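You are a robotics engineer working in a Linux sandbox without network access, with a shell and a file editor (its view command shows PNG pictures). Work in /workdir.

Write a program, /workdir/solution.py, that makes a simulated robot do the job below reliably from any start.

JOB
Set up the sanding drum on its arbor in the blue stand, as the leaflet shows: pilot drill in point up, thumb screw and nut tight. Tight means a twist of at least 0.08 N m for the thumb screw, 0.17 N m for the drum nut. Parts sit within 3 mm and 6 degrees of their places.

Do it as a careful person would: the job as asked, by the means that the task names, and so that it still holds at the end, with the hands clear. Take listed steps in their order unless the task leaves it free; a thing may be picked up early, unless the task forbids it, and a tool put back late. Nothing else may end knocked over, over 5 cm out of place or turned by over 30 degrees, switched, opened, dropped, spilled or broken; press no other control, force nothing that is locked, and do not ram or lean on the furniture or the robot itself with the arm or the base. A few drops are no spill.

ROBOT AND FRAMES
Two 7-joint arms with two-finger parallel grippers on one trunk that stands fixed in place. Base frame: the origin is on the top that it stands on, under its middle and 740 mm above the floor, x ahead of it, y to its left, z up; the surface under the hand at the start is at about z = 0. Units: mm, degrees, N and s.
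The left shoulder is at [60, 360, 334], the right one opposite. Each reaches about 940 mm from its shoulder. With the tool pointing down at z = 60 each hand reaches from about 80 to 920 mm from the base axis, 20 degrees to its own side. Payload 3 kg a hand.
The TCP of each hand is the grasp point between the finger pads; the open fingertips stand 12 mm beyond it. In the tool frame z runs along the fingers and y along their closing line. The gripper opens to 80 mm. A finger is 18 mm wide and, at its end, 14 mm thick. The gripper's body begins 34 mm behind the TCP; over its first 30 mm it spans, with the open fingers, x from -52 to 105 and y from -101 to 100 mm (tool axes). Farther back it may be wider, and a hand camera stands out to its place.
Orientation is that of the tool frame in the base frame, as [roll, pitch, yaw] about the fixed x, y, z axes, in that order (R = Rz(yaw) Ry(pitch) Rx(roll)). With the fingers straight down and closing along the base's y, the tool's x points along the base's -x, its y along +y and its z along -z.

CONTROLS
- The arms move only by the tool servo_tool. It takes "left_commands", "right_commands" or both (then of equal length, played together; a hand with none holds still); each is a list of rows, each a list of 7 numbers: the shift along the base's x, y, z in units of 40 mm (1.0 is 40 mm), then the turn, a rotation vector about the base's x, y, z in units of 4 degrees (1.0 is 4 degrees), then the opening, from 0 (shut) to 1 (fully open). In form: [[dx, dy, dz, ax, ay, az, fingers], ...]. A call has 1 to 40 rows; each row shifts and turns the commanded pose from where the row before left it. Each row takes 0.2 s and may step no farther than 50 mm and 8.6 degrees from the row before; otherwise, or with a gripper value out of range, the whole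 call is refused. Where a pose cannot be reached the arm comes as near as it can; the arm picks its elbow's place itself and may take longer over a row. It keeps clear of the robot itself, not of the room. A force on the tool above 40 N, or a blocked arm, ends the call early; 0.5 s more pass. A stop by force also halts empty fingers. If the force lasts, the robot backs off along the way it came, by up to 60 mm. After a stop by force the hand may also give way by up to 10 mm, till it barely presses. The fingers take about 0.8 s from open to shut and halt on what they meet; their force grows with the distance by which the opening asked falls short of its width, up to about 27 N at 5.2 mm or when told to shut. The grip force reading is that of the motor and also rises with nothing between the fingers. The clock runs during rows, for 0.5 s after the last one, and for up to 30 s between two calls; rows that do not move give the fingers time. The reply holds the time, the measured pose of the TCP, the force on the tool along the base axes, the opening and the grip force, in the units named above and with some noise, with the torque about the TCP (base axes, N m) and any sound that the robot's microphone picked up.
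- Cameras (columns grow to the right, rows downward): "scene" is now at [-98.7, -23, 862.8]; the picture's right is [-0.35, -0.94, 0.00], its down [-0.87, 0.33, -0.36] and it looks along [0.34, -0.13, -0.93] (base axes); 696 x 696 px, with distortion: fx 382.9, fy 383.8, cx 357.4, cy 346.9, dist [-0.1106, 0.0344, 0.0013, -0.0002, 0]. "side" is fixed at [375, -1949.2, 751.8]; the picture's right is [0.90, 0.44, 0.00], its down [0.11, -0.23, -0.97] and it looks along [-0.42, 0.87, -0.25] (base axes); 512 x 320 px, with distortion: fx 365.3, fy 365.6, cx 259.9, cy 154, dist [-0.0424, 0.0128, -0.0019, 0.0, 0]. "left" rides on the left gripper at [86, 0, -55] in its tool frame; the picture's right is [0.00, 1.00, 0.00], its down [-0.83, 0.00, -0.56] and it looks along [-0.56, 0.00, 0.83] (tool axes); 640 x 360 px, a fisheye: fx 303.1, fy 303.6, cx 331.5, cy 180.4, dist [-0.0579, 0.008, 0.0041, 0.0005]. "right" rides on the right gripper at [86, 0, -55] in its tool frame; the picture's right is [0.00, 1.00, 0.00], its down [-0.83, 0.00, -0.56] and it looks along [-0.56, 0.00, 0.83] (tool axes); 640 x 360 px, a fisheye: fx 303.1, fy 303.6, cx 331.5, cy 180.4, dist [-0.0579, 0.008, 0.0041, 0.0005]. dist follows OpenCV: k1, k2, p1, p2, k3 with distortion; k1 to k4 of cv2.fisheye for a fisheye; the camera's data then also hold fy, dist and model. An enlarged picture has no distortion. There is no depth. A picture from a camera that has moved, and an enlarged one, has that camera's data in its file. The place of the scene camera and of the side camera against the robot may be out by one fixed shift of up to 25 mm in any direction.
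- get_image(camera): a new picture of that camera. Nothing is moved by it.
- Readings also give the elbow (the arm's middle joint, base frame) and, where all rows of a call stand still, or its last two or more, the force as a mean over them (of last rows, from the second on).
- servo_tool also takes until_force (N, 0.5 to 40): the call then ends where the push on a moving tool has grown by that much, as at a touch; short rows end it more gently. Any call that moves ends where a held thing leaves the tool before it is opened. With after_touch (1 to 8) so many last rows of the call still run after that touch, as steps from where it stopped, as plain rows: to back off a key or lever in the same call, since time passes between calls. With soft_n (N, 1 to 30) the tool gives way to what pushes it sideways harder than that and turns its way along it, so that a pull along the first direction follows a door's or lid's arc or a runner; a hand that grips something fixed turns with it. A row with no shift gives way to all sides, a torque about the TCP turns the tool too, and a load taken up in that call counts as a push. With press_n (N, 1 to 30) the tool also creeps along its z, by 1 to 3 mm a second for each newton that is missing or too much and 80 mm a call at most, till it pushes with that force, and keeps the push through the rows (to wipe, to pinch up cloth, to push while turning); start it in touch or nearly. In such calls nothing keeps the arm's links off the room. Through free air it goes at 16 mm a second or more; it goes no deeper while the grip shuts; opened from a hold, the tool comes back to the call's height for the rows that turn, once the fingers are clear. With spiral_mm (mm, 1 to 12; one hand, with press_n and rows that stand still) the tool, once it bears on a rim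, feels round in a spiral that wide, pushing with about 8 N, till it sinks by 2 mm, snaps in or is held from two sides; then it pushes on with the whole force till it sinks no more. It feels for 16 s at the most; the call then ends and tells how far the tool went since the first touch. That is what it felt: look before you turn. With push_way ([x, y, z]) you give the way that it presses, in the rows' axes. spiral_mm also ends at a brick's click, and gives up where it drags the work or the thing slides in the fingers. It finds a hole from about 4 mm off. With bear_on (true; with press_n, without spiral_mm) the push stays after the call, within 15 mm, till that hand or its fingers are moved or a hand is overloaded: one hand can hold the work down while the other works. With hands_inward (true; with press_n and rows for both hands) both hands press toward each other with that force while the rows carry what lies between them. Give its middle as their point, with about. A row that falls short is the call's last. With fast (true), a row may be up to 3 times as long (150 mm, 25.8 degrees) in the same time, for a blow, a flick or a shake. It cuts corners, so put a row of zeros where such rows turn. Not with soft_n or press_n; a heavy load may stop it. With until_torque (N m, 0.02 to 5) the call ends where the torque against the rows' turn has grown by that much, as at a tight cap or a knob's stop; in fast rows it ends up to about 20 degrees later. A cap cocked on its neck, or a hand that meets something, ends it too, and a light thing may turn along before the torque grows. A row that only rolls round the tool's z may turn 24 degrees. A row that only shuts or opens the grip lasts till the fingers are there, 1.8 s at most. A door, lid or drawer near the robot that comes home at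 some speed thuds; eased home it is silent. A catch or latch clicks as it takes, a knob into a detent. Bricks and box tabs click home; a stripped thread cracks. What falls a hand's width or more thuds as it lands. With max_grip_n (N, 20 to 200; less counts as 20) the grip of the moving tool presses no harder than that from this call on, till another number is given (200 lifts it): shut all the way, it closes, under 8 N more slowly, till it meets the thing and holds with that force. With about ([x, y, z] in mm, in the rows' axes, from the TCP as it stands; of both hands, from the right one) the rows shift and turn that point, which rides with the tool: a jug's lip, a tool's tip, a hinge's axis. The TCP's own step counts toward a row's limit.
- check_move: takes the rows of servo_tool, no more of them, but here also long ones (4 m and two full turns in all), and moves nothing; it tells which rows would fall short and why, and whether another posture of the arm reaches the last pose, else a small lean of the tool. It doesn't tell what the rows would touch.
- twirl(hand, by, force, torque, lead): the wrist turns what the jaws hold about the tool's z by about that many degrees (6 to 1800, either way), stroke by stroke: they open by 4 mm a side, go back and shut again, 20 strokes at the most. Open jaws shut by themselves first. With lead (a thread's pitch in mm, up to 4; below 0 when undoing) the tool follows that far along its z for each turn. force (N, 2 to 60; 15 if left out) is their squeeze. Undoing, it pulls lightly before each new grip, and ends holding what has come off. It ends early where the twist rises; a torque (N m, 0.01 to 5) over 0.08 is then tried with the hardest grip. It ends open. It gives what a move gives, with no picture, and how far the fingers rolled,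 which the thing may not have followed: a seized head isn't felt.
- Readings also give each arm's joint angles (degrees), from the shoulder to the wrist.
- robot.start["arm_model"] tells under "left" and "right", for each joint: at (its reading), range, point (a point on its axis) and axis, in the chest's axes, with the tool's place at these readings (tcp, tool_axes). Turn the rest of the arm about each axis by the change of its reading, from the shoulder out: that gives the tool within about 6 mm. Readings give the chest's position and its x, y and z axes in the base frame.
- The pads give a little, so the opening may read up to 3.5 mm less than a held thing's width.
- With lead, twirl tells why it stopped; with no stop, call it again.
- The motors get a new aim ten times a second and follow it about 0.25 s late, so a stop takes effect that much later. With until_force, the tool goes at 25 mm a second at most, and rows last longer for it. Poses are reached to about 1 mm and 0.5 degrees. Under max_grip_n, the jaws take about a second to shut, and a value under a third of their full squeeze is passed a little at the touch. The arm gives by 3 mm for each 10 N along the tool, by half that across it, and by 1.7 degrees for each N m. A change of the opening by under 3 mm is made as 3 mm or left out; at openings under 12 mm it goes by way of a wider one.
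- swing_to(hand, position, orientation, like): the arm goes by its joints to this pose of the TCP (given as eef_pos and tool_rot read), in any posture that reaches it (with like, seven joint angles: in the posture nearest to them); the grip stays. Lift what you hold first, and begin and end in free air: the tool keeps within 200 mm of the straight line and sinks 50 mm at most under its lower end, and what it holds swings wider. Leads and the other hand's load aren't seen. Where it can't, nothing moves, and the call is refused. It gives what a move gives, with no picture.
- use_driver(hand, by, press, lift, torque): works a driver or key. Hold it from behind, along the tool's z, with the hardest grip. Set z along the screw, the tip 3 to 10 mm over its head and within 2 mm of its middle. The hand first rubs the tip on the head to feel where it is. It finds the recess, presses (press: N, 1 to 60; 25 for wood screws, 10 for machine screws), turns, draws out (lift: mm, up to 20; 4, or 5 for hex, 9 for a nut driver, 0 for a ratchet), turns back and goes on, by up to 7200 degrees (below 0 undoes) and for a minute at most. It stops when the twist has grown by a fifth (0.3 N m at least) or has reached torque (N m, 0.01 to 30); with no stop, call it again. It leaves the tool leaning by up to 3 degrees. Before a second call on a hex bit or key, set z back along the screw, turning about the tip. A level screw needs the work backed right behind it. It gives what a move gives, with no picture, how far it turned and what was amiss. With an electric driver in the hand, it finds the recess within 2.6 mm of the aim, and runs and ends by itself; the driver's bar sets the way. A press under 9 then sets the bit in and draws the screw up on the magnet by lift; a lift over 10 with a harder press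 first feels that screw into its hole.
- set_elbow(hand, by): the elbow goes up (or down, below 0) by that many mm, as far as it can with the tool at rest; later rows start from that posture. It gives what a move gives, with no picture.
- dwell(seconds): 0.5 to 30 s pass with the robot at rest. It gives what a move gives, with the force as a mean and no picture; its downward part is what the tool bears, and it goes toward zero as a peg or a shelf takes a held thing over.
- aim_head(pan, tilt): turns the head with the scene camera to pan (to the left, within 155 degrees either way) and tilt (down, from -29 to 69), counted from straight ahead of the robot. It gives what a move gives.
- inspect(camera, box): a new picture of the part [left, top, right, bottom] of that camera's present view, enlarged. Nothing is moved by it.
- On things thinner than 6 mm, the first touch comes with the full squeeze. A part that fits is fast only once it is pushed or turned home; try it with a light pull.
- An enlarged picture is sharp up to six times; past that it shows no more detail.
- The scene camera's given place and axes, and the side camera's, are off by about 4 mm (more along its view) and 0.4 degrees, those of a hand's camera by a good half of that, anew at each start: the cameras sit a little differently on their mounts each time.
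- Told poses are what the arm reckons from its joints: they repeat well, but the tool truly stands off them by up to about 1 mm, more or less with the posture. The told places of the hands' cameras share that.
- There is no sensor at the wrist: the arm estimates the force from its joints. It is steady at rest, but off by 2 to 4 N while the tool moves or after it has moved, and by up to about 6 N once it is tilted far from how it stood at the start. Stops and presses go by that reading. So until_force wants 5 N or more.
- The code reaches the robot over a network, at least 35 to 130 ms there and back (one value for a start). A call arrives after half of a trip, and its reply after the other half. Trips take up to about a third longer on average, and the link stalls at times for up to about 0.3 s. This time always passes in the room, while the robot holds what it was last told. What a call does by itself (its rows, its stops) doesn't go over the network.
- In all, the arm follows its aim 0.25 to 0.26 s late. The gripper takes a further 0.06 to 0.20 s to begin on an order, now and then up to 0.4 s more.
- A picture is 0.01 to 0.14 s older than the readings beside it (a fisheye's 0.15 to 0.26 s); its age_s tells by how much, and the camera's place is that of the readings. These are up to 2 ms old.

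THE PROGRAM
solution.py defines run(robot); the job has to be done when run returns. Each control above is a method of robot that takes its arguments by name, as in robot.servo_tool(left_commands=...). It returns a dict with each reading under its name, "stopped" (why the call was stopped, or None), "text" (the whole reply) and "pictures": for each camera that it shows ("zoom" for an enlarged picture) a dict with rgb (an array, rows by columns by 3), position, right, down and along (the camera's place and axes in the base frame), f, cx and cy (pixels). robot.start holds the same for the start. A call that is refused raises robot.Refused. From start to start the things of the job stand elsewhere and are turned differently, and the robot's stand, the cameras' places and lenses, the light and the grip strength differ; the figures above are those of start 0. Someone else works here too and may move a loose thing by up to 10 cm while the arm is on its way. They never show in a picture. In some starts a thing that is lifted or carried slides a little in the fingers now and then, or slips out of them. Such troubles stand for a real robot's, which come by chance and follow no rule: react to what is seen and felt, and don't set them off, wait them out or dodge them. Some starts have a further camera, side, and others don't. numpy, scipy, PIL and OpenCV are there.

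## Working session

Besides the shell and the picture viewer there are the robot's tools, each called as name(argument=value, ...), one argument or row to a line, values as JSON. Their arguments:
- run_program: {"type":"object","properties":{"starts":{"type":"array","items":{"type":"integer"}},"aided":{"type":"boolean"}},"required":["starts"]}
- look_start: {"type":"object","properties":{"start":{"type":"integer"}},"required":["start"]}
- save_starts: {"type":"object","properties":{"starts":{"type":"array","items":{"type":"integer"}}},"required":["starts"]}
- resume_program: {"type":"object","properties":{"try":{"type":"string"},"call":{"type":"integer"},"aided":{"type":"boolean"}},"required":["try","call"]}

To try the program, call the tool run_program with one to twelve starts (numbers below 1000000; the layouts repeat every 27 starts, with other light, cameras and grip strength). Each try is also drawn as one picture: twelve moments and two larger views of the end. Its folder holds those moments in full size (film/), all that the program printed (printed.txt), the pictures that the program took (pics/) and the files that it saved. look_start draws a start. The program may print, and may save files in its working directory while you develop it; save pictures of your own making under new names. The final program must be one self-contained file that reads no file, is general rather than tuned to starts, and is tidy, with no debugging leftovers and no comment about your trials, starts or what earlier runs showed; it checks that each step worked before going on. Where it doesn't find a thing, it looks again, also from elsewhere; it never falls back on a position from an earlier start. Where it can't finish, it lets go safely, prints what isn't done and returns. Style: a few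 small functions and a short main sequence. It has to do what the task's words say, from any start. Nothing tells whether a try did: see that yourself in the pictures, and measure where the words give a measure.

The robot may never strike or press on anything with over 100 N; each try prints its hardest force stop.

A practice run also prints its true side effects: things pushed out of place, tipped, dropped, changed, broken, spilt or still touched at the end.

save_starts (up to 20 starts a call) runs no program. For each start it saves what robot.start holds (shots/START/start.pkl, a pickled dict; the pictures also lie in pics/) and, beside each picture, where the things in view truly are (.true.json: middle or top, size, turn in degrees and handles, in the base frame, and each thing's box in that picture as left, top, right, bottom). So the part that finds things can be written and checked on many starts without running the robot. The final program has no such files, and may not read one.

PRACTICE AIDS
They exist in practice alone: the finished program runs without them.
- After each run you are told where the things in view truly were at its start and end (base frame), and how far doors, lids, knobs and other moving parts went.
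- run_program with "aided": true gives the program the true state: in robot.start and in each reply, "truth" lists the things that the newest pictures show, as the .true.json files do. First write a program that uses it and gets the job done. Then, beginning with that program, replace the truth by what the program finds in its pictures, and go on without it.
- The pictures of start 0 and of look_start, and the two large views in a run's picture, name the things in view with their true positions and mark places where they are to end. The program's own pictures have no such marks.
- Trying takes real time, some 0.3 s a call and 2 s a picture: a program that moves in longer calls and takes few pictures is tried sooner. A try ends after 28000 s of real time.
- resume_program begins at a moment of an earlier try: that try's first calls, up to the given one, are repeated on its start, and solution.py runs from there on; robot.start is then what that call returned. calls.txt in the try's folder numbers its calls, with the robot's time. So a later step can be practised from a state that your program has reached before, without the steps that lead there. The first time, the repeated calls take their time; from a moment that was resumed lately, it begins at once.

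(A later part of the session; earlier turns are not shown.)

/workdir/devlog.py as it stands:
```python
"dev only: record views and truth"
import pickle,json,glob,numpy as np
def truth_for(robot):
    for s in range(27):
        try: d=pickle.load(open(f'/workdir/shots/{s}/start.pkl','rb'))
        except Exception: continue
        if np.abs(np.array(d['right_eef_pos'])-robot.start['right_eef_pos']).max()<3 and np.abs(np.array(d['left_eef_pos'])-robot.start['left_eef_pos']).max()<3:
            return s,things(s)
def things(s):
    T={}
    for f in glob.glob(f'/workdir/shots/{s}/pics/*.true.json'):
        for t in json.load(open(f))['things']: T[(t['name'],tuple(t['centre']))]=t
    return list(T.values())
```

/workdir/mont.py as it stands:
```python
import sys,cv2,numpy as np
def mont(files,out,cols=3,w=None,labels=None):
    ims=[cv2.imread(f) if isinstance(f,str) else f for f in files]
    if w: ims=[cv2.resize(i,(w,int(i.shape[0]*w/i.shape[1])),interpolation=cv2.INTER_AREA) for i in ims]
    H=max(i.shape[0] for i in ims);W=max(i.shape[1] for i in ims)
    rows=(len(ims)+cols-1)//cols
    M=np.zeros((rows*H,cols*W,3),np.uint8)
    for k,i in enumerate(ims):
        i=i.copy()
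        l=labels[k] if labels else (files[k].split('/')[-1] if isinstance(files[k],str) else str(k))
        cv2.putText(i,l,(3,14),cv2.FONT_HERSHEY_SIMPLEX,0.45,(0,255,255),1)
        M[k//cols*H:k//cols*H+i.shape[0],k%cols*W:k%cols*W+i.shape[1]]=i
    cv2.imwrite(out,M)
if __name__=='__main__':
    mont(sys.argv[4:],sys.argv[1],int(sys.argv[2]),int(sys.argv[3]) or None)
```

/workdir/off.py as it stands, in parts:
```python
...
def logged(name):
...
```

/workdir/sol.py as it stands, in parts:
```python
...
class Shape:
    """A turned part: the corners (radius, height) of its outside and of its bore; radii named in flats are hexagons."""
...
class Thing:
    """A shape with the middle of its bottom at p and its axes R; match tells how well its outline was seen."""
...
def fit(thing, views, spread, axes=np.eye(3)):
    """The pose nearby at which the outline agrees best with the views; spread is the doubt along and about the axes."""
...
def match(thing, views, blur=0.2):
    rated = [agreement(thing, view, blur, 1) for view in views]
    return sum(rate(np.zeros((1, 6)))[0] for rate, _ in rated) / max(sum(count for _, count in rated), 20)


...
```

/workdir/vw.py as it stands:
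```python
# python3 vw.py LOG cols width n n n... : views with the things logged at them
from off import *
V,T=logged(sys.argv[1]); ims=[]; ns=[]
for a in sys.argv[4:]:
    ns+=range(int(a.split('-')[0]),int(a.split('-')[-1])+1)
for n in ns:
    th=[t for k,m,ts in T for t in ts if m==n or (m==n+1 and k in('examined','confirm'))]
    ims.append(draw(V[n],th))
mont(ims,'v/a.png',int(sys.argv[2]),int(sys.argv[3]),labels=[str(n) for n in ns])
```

```bash
cd /workdir && grep -v "found\|swing" logs/a5_*.txt | cut -c1-170
```

```text
127s c1 v-1 STEP insert_drill
133s c5 v1 examined <drill [305.6  60.    4.5] t0.2 m0.39 err[0.5 0.2 0.5] T(t0 y90)>
133s c5 v1 plan pilot drill 0.00 0.00
135s c7 v2 last look <drill [305.8  60.1   4.5] t0.2 m0.41 err[0.6 0.3 0.5] T(t0 y90)> [0.15 0.12 0.  ]
144s c12 v2 short 0.62 F [-0.4 -0.1  2.9] M [ 0.08 -0.14  0.04]
145s c13 v2 gripped 5.40 [ 0.55  0.   91.61]
153s c18 v3 holder <spindle [ 354.5 -134.    54.5] t0.0 m0.53 err[-0.5  1.  -0.5] T(t0 y-93)> [-0.35  0.57 -0.  ]
164s c23 v3 stopped stopped in row 25 (right hand): the force on the tool changed by as much as [ 354.7 -133.8  181.1] F [ 0.9 -0.9  2. ] M [ 0.14  0.05 -0.09]
164s c23 v3 slid 2.98 F [ 0.9 -0.9  2. ] M [ 0.14  0.05 -0.09]
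172s c29 v5 confirm <drill [ 353.3 -136.9   88.7] t1.9 m0.18 err[-0.8 -1.3 -0.3] T(t0 y90)> [-1.29 -2.86  0.24]
172s c29 v5 STEP tighten_screw
179s c33 v7 examined <screw [304.9  10.1  22.3] t0.8 m0.56 err[-0.   0.2  0.3] T(t0 y90)>
179s c33 v7 plan thumb screw 10.36 0.00
182s c35 v8 last look <screw [304.9   9.8  22.3] t0.8 m0.46 err[ 0.  -0.   0.3] T(t0 y90)> [ 0.05 -0.25  0.  ]
188s c39 v8 short 0.17 F [-0.3  0.   1.8] M [ 0.01 -0.12 -0.08]
190s c40 v8 gripped 16.70 [-0.2   0.   26.67]
190s c41 v9 in hand <screw [305.2  10.1  22.3] t0.8 m0.24 err[ 0.3 -0.   0.3] T(t0 y90)> [-0.26 -0.32 -0.  ] [-0.02 -1.39  0.  ] bias [-2.11 -0.01  1.71] w 16.70
199s c45 v9 stopped stopped in row 8 (right hand): the force on the tool passed its limit at 40 [ 354.2 -189.5  100.7] F [ 1.7 -0.4 -0.6] M [-0.12 -0.12  0.5 ]
Traceback (most recent call last):
  File "/workdir/harness.py", line 50, in drive
    try: (main or sol.run)(R())
         ~~~~~~~~~~~~~~~~~^^^^^
  File "solution.py", line 8, in main
    exec('''insert_drill(bench); tighten_screw(bench); [stack(bench,*a) for a in STACK]; tighten_nut(bench)''',g)
    ~~~~^^^^^^^^^^^^^^^^^^^^^^^^^^^^^^^^^^^^^^^^^^^^^^^^^^^^^^^^^^^^^^^^^^^^^^^^^^^^^^^^^^^^^^^^^^^^^^^^^^^^^^^^^
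  File "<string>", line 1, in <module>
  File "/workdir/harness.py", line 60, in g
    sol.log('STEP',name,*[getattr(x,'name',x) for x in a if not callable(x)]); return f(bench,*a,**k)
                                                                                      ~^^^^^^^^^^^^^^
  File "/workdir/frozen/a5.py", line 987, in tighten_screw
    goal = aim(bench, goal, hole, 18)
  File "/workdir/frozen/a5.py", line 856, in aim
    bench.go(p - 25 * unit(R[:, 0] * [1, 1, 0]) * goal.R[2, 2], R)
    ~~~~~~~~^^^^^^^^^^^^^^^^^^^^^^^^^^^^^^^^^^^^^^^^^^^^^^^^^^^^^^
  File "/workdir/frozen/a5.py", line 559, in go
    self.follow(way)
    ~~~~~~~~~~~^^^^^
  File "/workdir/frozen/a5.py", line 572, in follow
    raise Failed(stopped)
sol.Failed: stopped in row 8 (right hand): the force on the tool passed its limit at 40 N (the readings are from after the stop); the commanded pose is now the measured o
199s c45 v9 END real 90 cpu 3
```

```bash
cd /workdir && grep swing logs/a5_*.txt; tail -5 runs/023_start2/calls.txt; ls runs/023_start2/film
```

```text
149s c15 v2 swing 0
194s c43 v9 swing inf
114 190.0 s inspect
115 192.2 s servo_tool
116 194.1 s servo_tool
117 196.6 s swing_to
118 198.7 s servo_tool
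00_0s.png
01_12s.png
02_30s.png
03_41s.png
04_74s.png
05_87s.png
06_105s.png
07_118s.png
08_133s.png
09_149s.png
10_179s.png
11_199s.png
```

View /workdir/runs/023_start2/film.png

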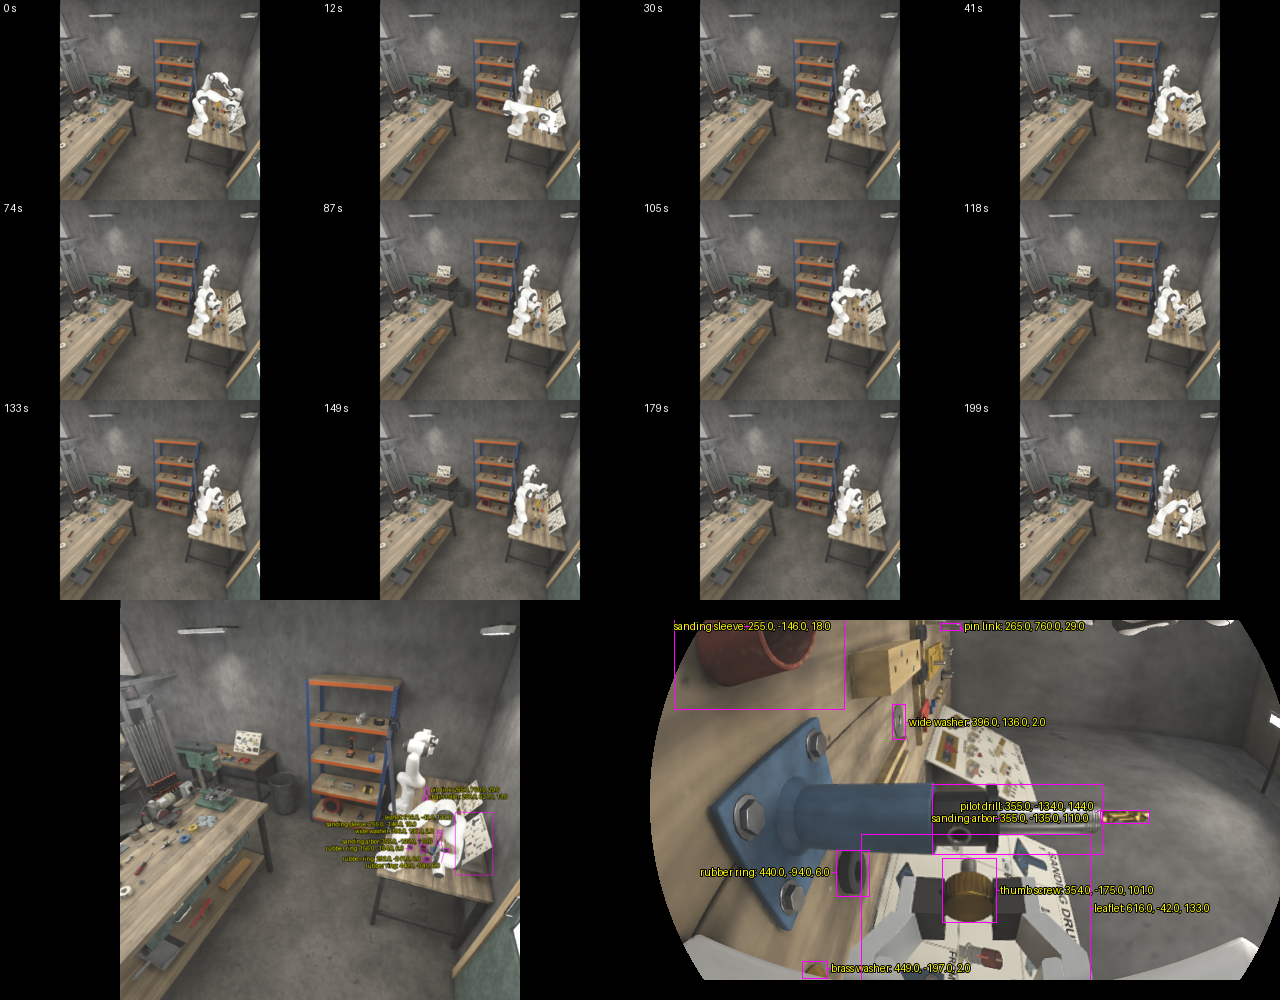

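```bash
cd /workdir && python3 vw.py a5_x355 3 480 4 5 6 7 8 9
```

```text
(no output)
```

View /workdir/v/a.png

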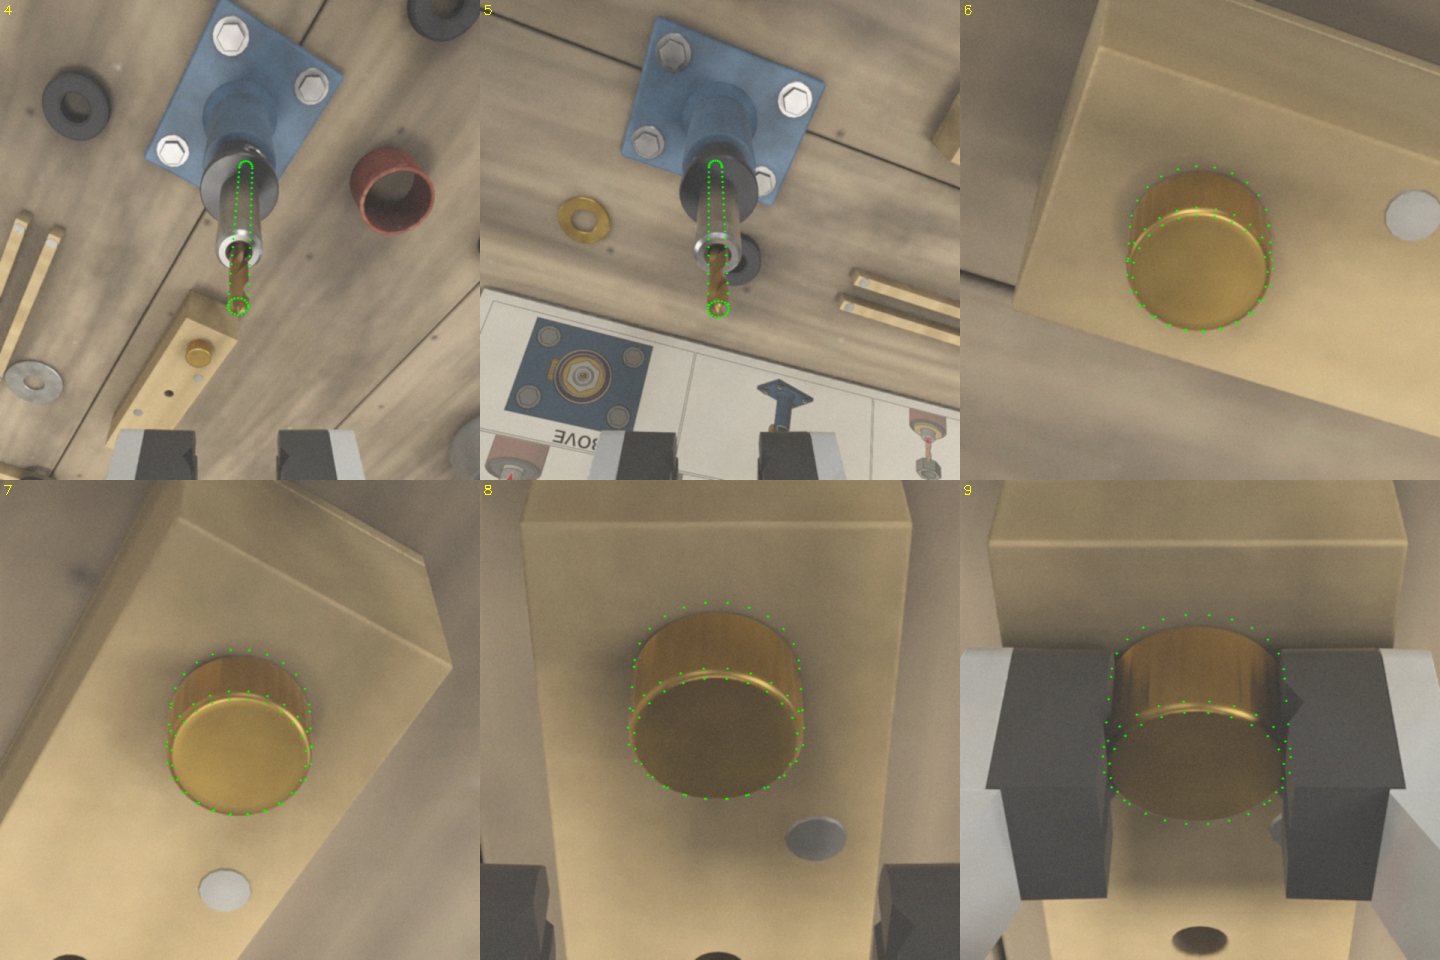

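```bash
cd /workdir && cat > tune.py <<'E'
# tune a shape's corners on logged views: python3 tune.py 'shape name' LOG...
from off import *
from scipy.optimize import minimize
def groups(name,logs,kinds):
    G=[]
    for l in logs:
        V,T=logged(l)
        for k,n,ts in T:
            if k in kinds and ts[0].shape.name==name: G.append((ts[0],[V[n],V[n-1]] if k in('examined','confirm') else [V[n]],k))
    return G
def tune(name,logs,make,x0,kinds=('examined','last look','in hand')):
    G=groups(name,logs,kinds); x=np.array(x0,float)
    for it in range(2):
        sh=make(x); P=[fit(Thing(sh,t.p,t.R),vs,[.7,.7,0,0,0,0]) for t,vs,k in G]
        f=lambda x:-np.mean([match(Thing(make(x),t.p,t.R),g[1],0.15) for t,g in zip(P,G)])
        b=f(x)
        for step in (.3,.15,.1):
            for i in range(len(x)):
                for d in (step,-step):
                    while True:
                        y=x.copy(); y[i]+=d; v=f(y)
                        if v<b: x,b=y,v
                        else: break
        print(x,round(-b,2),len(G))
E
cat > t1.py <<'E'
from tune import *
tune('thumb screw',['a5_x355'],lambda x:Shape('s',[(x[0],x[1]),(x[0],x[2]),(x[3],24)]),[8.7,13,23.3,8])
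E
python3 t1.py
```

```text
[ 8.85 14.15 23.2   8.3 ] 0.57 3
[ 8.85 14.15 23.3   8.3 ] 0.58 3
```

```bash
cd /workdir && ls && cat mk.sh res.sh ed.py
```

```text
__pycache__
data
dev.py
devlog.py
ed.py
frozen
harness.py
kin.py
last.sh
logs
mk.sh
mont.py
o1.txt
off.py
pics
res.sh
runs
scan.py
shots
show.py
sol.py
solution.py
src
start0
t1.py
t2.py
tune.py
v
vw.py
# usage: sh mk.sh TAG  -> dev solution.py running a frozen copy of the sources
cd /workdir; python3 -c "
import glob
open('sol.py','w').write('\n\n'.join(open(f).read().rstrip('\n')+'\n' for f in sorted(glob.glob('src/[a-z]_*.py'))))"
mkdir -p frozen; cp sol.py frozen/$1.py; python3 -m pyflakes sol.py 2>/dev/null
cat > solution.py <<EOF
import sys; sys.path.insert(0,'/workdir')
import harness
def run(robot):
    harness.drive(robot,harness.load('/workdir/frozen/$1.py'),'$1')
EOF
# usage: sh res.sh TAG STATE 'python statements using sol, bench'
sh /workdir/mk.sh $1
cat > /workdir/solution.py <<EOF
import sys; sys.path.insert(0,'/workdir')
import harness, numpy as np
def run(robot):
    sol=harness.load('/workdir/frozen/$1.py')
    def main(r):
        bench=harness.restore(r,sol,'/workdir/logs/$2.state'); hand=bench.hand
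        g=vars(sol); g.update(bench=bench,hand=hand,robot=r)
        exec('''$3''',g)
    harness.drive(robot,sol,'$1',main)
EOF
def sub(p,a,b):
    p='/workdir/src/'+p+'.py'; s=open(p).read(); assert s.count(a)==1,(p,s.count(a),a); open(p,'w').write(s.replace(a,b))
def fn(p,name,new,indent=''):
    "replace a whole function"
    import re
    p='/workdir/src/'+p+'.py'; s=open(p).read()
    m=re.search(r'^'+indent+r'def '+name+r'\(.*?(?=^'+indent+r'(?:def |class |@|# ---)|^\S|\Z)' if indent else r'^def '+name+r'\(.*?\n(?=^\S|\Z)',s,re.S|re.M); assert m,name
    tail='\n'*(len(m.group(0))-len(m.group(0).rstrip('\n')))
    open(p,'w').write(s[:m.start()]+(new.strip('\n')+tail if new else '')+s[m.end():])
```

```bash
cd /workdir && cat src/a_base.py src/b_shapes.py
```

```text
"""Set up the sanding drum on its arbor in the blue stand. Lengths in mm, angles in degrees, base frame."""
from dataclasses import dataclass, field
from itertools import product

import cv2
import numpy as np
from scipy.ndimage import gaussian_filter1d, maximum_filter, minimum_filter
from scipy.spatial import cKDTree
from scipy.spatial.transform import Rotation

X, Y, Z = np.eye(3)
SHOULDER = np.array([60.0, -360.0, 0.0])
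FULL_OPENING = 80.0


class Failed(Exception):
    """A step did not work."""


def log(*a): pass


# ---------------------------------------------------------------- geometry

def norm(v):
    return np.linalg.norm(v, axis=-1)


def unit(v):
    return v / norm(v)[..., None]


def wrap(angle, period=360):
    return (angle + period / 2) % period - period / 2


def turn(axis, angle):
    return Rotation.from_rotvec(np.asarray(axis) * angle, degrees=True).as_matrix()


def rotvec(matrix):
    return Rotation.from_matrix(matrix).as_rotvec(degrees=True)


def down(yaw, lean=0):
    """Fingers down, camera behind them as seen along yaw; lean swings the fingers toward the camera's side."""
    return turn(Z, yaw) @ np.diag([-1.0, 1, -1]) @ turn(Y, lean)


def bearing(v):
    return np.degrees(np.arctan2(v[1], v[0]))


def angle_between(a, b):
    return np.degrees(np.arccos(np.clip(unit(a) @ unit(b), -1, 1)))


def at_height(p, z):
    return np.array([p[0], p[1], z], float)


# ---------------------------------------------------------------- the working hand and its camera

class View:
    """An enlarged picture with its pinhole camera."""

    def __init__(self, picture, tool, mount):
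        self.tool, self.f, self.middle = tool, picture["f"], np.array([picture["cx"], picture["cy"]])
        self.told_origin = np.array(picture["position"], float)
        self.told_axes = Rotation.from_matrix(np.array([picture[k] for k in ("right", "down", "along")]).T).as_matrix()
        self.rgb, self.fields = np.asarray(picture["rgb"], np.uint8), {}
        self.correct(mount)
        log('view', self)

    def correct(self, mount):
        """mount: the shift and the turn of the camera on its mount, in the tool's axes."""
        self.origin = self.told_origin + self.tool @ mount[:3]
        self.axes = turn(self.tool @ mount[3:], 1) @ self.told_axes

    def edges(self, blur, power):
        if power not in self.fields:
            self.fields[power] = edge_field(self.rgb, power)
        return cv2.GaussianBlur(self.fields[power], (0, 0), max(blur, 0.3))

    def pixels(self, points):
        p = (points - self.origin) @ self.axes
        return self.middle + self.f * p[..., :2] / np.maximum(p[..., 2:], 1)

    def shows(self, points, margin=2):
        uv = self.pixels(points)
        return ((uv > margin) & (uv < np.array(self.rgb.shape[1::-1]) - 1 - margin)).all(-1)


class Hand:
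    """The right hand: p, R and width are its latest readings, held is what it holds, in the tool's frame."""

    def __init__(self, robot):
        self.robot, self.opening, self.mount = robot, FULL_OPENING, np.zeros(6)
        self.held = self.bias = None
        self.note(robot.dwell(seconds=0.5))
        self.lens = robot.get_image(camera="right")["pictures"]["right"]
        self.eye = (np.array(self.lens["position"]) - self.p) @ self.R
        self.eye_axes = self.R.T @ np.array([self.lens[k] for k in ("right", "down", "along")]).T

    def note(self, reply):
        self.p, self.R = pose_in(reply, "right")
        self.width = reply["right_grip_width"]
        log('reply', reply)
        return reply["stopped"]

    def play(self, poses, rest=2, **options):
        """Runs through the poses and stands for so many rows; tells why it was stopped, if it was."""
        rows = rows_through([(self.p, self.R), *poses], self.opening)
        rows += rows_through([(self.p, self.R)] * (rest + 1), self.opening)
        for first in range(0, len(rows), 40):
            stopped = self.note(self.robot.servo_tool(right_commands=rows[first:first + 40], **options))
            if stopped:
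                log('stopped', stopped[:75], self.p)
                return stopped

    def move(self, p, R=None, step=40, **options):
        return self.play(line((self.p, self.R), (p, self.R if R is None else R), step), **options)

    def is_at(self, p, R, slack):
        return norm(self.p - p) < slack and norm(rotvec(R @ self.R.T)) < slack

    def settle(self, p, R):
        """Makes up for the joints' friction with a few small corrections."""
        for _ in range(4):
            if not self.is_at(p, R, 0.3):
                self.move(p, R, step=15)
        if not self.is_at(p, R, 1.5):
            raise Failed("the arm does not reach its aim")

    def feel_to(self, p, R=None):
        """Goes slowly straight to p, or till it touches something; tells how far short it ended."""
        way = unit(p - self.p)
        near = p - way * min(8, norm(p - self.p))
        R = self.R if R is None else R
        self.play(line((self.p, self.R), (near, R), 4) + line((near, R), (p, R), 2), until_force=8)
        return (p - self.p) @ way

    def grip(self, opening, force=200):
        self.opening = min(opening, FULL_OPENING)
        self.play([], rest=3, max_grip_n=force)

    def enlarge(self, middle, corners):
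        """An enlarged picture of a box, whose corners are given in focal lengths from its middle pixel."""
        size = np.tile(self.lens["rgb"].shape[1::-1], 2)
        box = np.clip(np.tile(middle, 2) + self.lens["f"] * np.array(corners), 0, size)
        picture = self.robot.inspect(camera="right", box=[int(x) for x in box])["pictures"]["zoom"]
        return View(picture, self.R, self.mount)

    def look(self, point, radius):
        """An enlarged picture of what lies within the radius of the point."""
        p, lens = ((point - self.p) @ self.R - self.eye) @ self.eye_axes, self.lens
        matrix = np.array([[lens["f"], 0, lens["cx"]], [0, lens["fy"], lens["cy"]], [0, 0, 1]])
        middle = cv2.fisheye.distortPoints((p[:2] / p[2]).reshape(1, 1, 2), matrix, np.array(lens["dist"], float))[0, 0]
        half = np.clip(radius / norm(p), 0.17, 0.5)
        middle = np.clip(middle, half * lens["f"], np.array(lens["rgb"].shape[1::-1]) - half * lens["f"])
        return self.enlarge(middle, [-half, -half, half, half])


def pose_in(reply, side):
    return np.array(reply[side + "_eef_pos"], float), Rotation.from_euler("xyz", reply[side + "_tool_rot"], degrees=True).as_matrix()


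def line(start, end, step=40):
    """Poses along the straight way from one pose to another."""
    (p0, R0), (p1, R1) = start, end
    w = rotvec(R1 @ R0.T)
    n = int(max(norm(p1 - p0) / step, norm(w) / 8)) + 1
    return [(p0 + (p1 - p0) * k / n, turn(w, k / n) @ R0) for k in range(1, n + 1)]


def rows_through(poses, opening):
    return [np.r_[(p1 - p0) / 40, rotvec(R1 @ R0.T) / 4, opening / FULL_OPENING].tolist() for (p0, R0), (p1, R1) in zip(poses, poses[1:])]


def swing(robot, side, p, R, like):
    angles = Rotation.from_matrix(R).as_euler("xyz", degrees=True)
    return robot.swing_to(hand=side, position=p.tolist(), orientation=angles.tolist(), like=[float(x) for x in like])


def posture(p, R):
    """For a pose of the right tool: roughly how far the wrist is from the shoulder, and the arm's joint angles."""
    flange = p - 207 * R[:, 2]
    back = unit((at_height(SHOULDER, 600) - flange) @ R * [1, 1, 0])
    wrist = flange + 88 * R @ back - at_height(SHOULDER, 334)
    sideways = np.degrees(np.arcsin(R[:, 2] @ unit(np.cross(Z, wrist))))
    return norm(wrist), [bearing(wrist), 0, 0, 140, sideways, 70, wrap(45 - bearing(back)) - 45]


def strain(p, R):
    """Nought where the arm is at ease, more toward the limits of its reach, and infinite beyond them."""
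    stretch, joints = posture(p, R)
    excess = max((270 - stretch) / 35, (stretch - 660) / 45, (abs(joints[6] + 45) - 115) / 30, 0)
    return 3 * excess if excess < 1 else np.inf
# ---------------------------------------------------------------- shapes, and fitting them to pictures

class Shape:
    """A turned part: the corners (radius, height) of its outside and of its bore; radii named in flats are hexagons."""

    def __init__(self, name, outside, bore=(), flats=()):
        self.name, self.outside, self.bore, self.flats = name, np.array(outside, float), np.reshape(bore, (-1, 2)), flats
        self.radius, self.height = self.outside.max(0)

    def rim(self, radius, z):
        count = 6 * max(3, int(radius / 2))
        angle = (np.arange(count) + 0.5) * 2 * np.pi / count + np.pi / 6
        normal = np.round(angle * 3 / np.pi) * np.pi / 3 if radius in self.flats else angle
        reach = radius / np.cos(angle - normal)
        return np.c_[reach * np.cos(angle), reach * np.sin(angle), 0 * angle + z, -np.sin(normal), np.cos(normal), 0 * angle]

    def contains(self, points):
        r, z = norm(points[..., :2]), points[..., 2]
        across = r * np.cos(wrap(np.arctan2(points[..., 1], points[..., 0]), np.pi / 3))
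        inside = (z > self.outside[0, 1]) & (z < self.height)
        for corners, sign in ((self.outside, 1), (self.bore, -1)):
            if len(corners):
                wall = np.interp(z, corners[:, 1], corners[:, 0], left=-1)
                inside &= sign * (wall - (across if corners[-1, 0] in self.flats else r)) > 0.03
        return inside

    def outline(self, eye):
        """Points and directions of the edges that an eye sees, all in the shape's own frame."""
        edges = [self.rim(*corner) for corner in (*self.outside, *self.bore)]
        for (radius, bottom), (next_radius, top) in zip(self.outside, self.outside[1:]):
            if radius == next_radius and radius not in self.flats and norm(eye[:2]) > 2 * radius:
                for side in (-1, 1):
                    angle = np.arctan2(eye[1], eye[0]) + side * np.arccos(radius / norm(eye[:2]))
                    heights = np.arange(bottom + 1, top, 2 * norm(eye) / norm(eye[:2]))
                    edges += [[[radius * np.cos(angle), radius * np.sin(angle), z, 0, 0, 1]] for z in heights]
        edges = np.concatenate(edges)
        rays = edges[:, None, :3] + unit(eye - edges[:, None, :3]) * np.geomspace(0.4, 90, 26)[:, None]
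        seen = ~self.contains(rays).any(1)
        return edges[seen, :3], edges[seen, 3:]


STAND = Shape("stand", [(16.8, 14), (16.8, 84.6), (16.4, 85)], [(5.7, 50), (5.7, 83.8), (6.9, 85)], flats=(5.7, 6.9))
ARBOR = Shape("sanding arbor", [(13, 30), (13, 55), (16.5, 55), (16.5, 58.3), (8, 58.5), (8, 108.4), (6.5, 110)],
              [(3.3, 34), (3.3, 108.4), (4.8, 110)])
SPINDLE = Shape("spindle", [(8, 100), (8, 108.4), (6.5, 110)], [(3.3, 100), (3.3, 108.4), (4.8, 110)])
SIDE_HOLE = Shape("side hole", [(5.2, 13), (5.2, 13.6)], [(3.2, 13.4)])
DRILL = Shape("pilot drill", [(2.9, 0), (2.9, 106.5)])
SCREW = Shape("thumb screw", [(9, 12.5), (9, 23.3), (8.3, 24)])
WIDE_WASHER = Shape("wide washer", [(23.4, 0.6), (23.4, 2.4), (22.8, 3)], [(8.3, 0.6), (8.3, 2.4), (8.9, 3)])
RING = Shape("rubber ring", [(18.8, 1.5), (18.8, 10.5), (17.3, 12)], [(8.25, 1.5), (8.25, 10.5), (9.75, 12)])
SLEEVE = Shape("sanding sleeve", [(21.5, 0), (21.5, 36)], [(19.3, 0), (19.3, 36)])
BRASS_WASHER = Shape("brass washer", [(17, 0.6), (17, 2.4), (16.4, 3)], [(8.3, 0.6), (8.3, 2.4), (8.9, 3)])
NUT = Shape("drum nut", [(11.9, 0), (11.9, 11)], [(8.15, 0), (8.15, 11)], flats=(11.9,))


@dataclass(eq=False)
class Thing:
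    """A shape with the middle of its bottom at p and its axes R; match tells how well its outline was seen."""
    shape: Shape
    p: np.ndarray
    R: np.ndarray = field(default_factory=lambda: np.eye(3))
    match: float = 0.0

    def at(self, height):
        return self.p + height * self.R[:, 2]

    def spun(self, angle):
        return Thing(self.shape, self.p, self.R @ turn(Z, angle), self.match)

    def moved(self, p, R=np.eye(3)):
        """The same thing as seen from outside the frame (p, R) that it is given in."""
        return Thing(self.shape, p + R @ self.p, R @ self.R, self.match)

    def within(self, p, R):
        """The same thing as seen in the frame (p, R)."""
        return self.moved(-p @ R, R.T)

    def skin(self):
        """Points all over its side."""
        radii, heights = self.shape.outside.T
        levels = np.linspace(heights[0], heights[-1], int(np.ptp(heights) / 6) + 2)
        rims = [self.shape.rim(np.interp(z, heights, radii), z)[:, :3] for z in levels]
        return self.p + np.concatenate(rims) @ self.R.T

    @property
    def tilt(self):
        return angle_between(self.R[:, 2], Z)


def edge_field(rgb, power):
    """Each pixel's edge direction as a doubled angle; power 1 makes all clear edges count alike."""
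    lab = cv2.GaussianBlur(cv2.cvtColor(rgb.astype(np.float32) / 255, cv2.COLOR_RGB2Lab), (0, 0), 1.1) * np.float32([1, 1.5, 1.5])
    gx, gy = cv2.Sobel(lab, -1, 1, 0) / 8, cv2.Sobel(lab, -1, 0, 1) / 8
    energy = (gx * gx + gy * gy).sum(-1)
    floor = np.float32(max(6 * np.median(energy), 0.15))
    return np.dstack([(gx * gx - gy * gy).sum(-1), 2 * (gx * gy).sum(-1)]) / ((energy + floor) ** np.float32(power))[..., None]


def agreement(thing, view, blur, power):
    """A function that rates shifts and turns of a thing by how well its outline then lies on the view's edges."""
    top = thing.at(thing.shape.height)
    edges = view.edges(blur * view.f / max((top - view.origin) @ view.axes[:, 2], 30), power)
    points, along = thing.shape.outline((view.origin - thing.p) @ thing.R)
    points, along = (points - thing.shape.height * Z) @ thing.R.T, along @ thing.R.T
    seen = view.shows(top + points)
    pairs = np.concatenate([points[seen], points[seen] + 0.1 * along[seen]])

    def rate(changes):
        if not seen.any():
            return np.zeros(len(changes))
        turns = Rotation.from_rotvec(changes[:, 3:], degrees=True).as_matrix()
        uv, ahead = np.split(view.pixels(top + changes[:, None, :3] + pairs @ turns.transpose(0, 2, 1)), 2, 1)
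        du, dv = np.moveaxis(ahead - uv, -1, 0)
        cos, sin = np.moveaxis(cv2.remap(edges, uv.astype(np.float32), None, cv2.INTER_LINEAR), -1, 0)
        return ((cos * (dv * dv - du * du) - 2 * sin * du * dv) / (du * du + dv * dv + 1e-12)).sum(1)
    return rate, seen.sum()


def fit(thing, views, spread, axes=np.eye(3)):
    """The pose nearby at which the outline agrees best with the views; spread is the doubt along and about the axes."""
    random, height = np.random.default_rng(0), thing.shape.height
    scale = np.kron(np.eye(2), axes) * spread
    mean, cov, seen = np.zeros(6), np.eye(6), thing
    for stage, blur in enumerate((1.2, 0.5, 0.2)):
        rates, origin = [agreement(seen, view, blur, 0.75 if stage else 1)[0] for view in views], mean
        for count in (200 if stage else 600, 200, 200, 200):
            tries = random.multivariate_normal(mean, cov, count)
            rating = sum((rate((tries - origin) @ scale.T) for rate in rates), np.zeros(count))
            best = tries[np.argsort(0.007 * rating.max() * norm(tries * np.sign(spread)) ** 2 - rating)[:20]]
            mean, cov = best.mean(0), 1.3 * np.cov(best.T) + 0.08 * cov
        shift, angles = np.split(scale @ mean, 2)
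        R = turn(angles, 1) @ thing.R
        seen = Thing(thing.shape, thing.at(height) + shift - height * R[:, 2], R)
        cov = 3 * cov + 0.002 * np.eye(6)
    seen.match = match(seen, views)
    return seen


def refit(thing, views):
    """Fits a thing that is known to a few millimetres; washers may lie aslant, and the nut any way round."""
    tilt, spin, tries = 1 if thing.shape.height > 15 else 6, 0, [thing]
    if thing.shape is NUT:
        spin, tries = 8, [thing.spun(angle) for angle in (0, 20, 40)]
    elif thing.shape.height < 5 and match(thing, views, 0.6) < 0.7:
        tries += [Thing(thing.shape, at_height(thing.p, 8), turn(axis, 20)) for axis in (X, Y, -X, -Y)]
    best = max((fit(one, views, [2, 2, 3, tilt, tilt, spin]) for one in tries), key=lambda one: one.match)
    if spin:
        best.match = min(best.match, 5 * (best.match - match(best.spun(30), views)))
    return best


def match(thing, views, blur=0.2):
    rated = [agreement(thing, view, blur, 1) for view in views]
    return sum(rate(np.zeros((1, 6)))[0] for rate, _ in rated) / max(sum(count for _, count in rated), 20)


def camera_mount(views, stands):
    """The camera's error on its mount and the stand's place that explain where each view shows the stand."""
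    rows = [np.diag([0.3, 0.3, 0.3, 3, 3, 3, 0, 0, 0])]
    values = [np.zeros(9)]
    for view, stand in zip(views, stands):
        top = stand.at(STAND.height)
        sight = unit(top - view.origin)
        weight = (np.eye(3) - 0.99 * np.outer(sight, sight)) / 0.15
        swing = np.radians(np.cross(view.tool.T, top - view.origin).T)
        rows.append(weight @ np.c_[-view.tool, -swing, np.diag([1, 1, 0])])
        values.append(weight @ (top - STAND.height * Z))
    solution = np.linalg.lstsq(np.concatenate(rows), np.concatenate(values), rcond=None)[0]
    return solution[:6], solution[6:]
```

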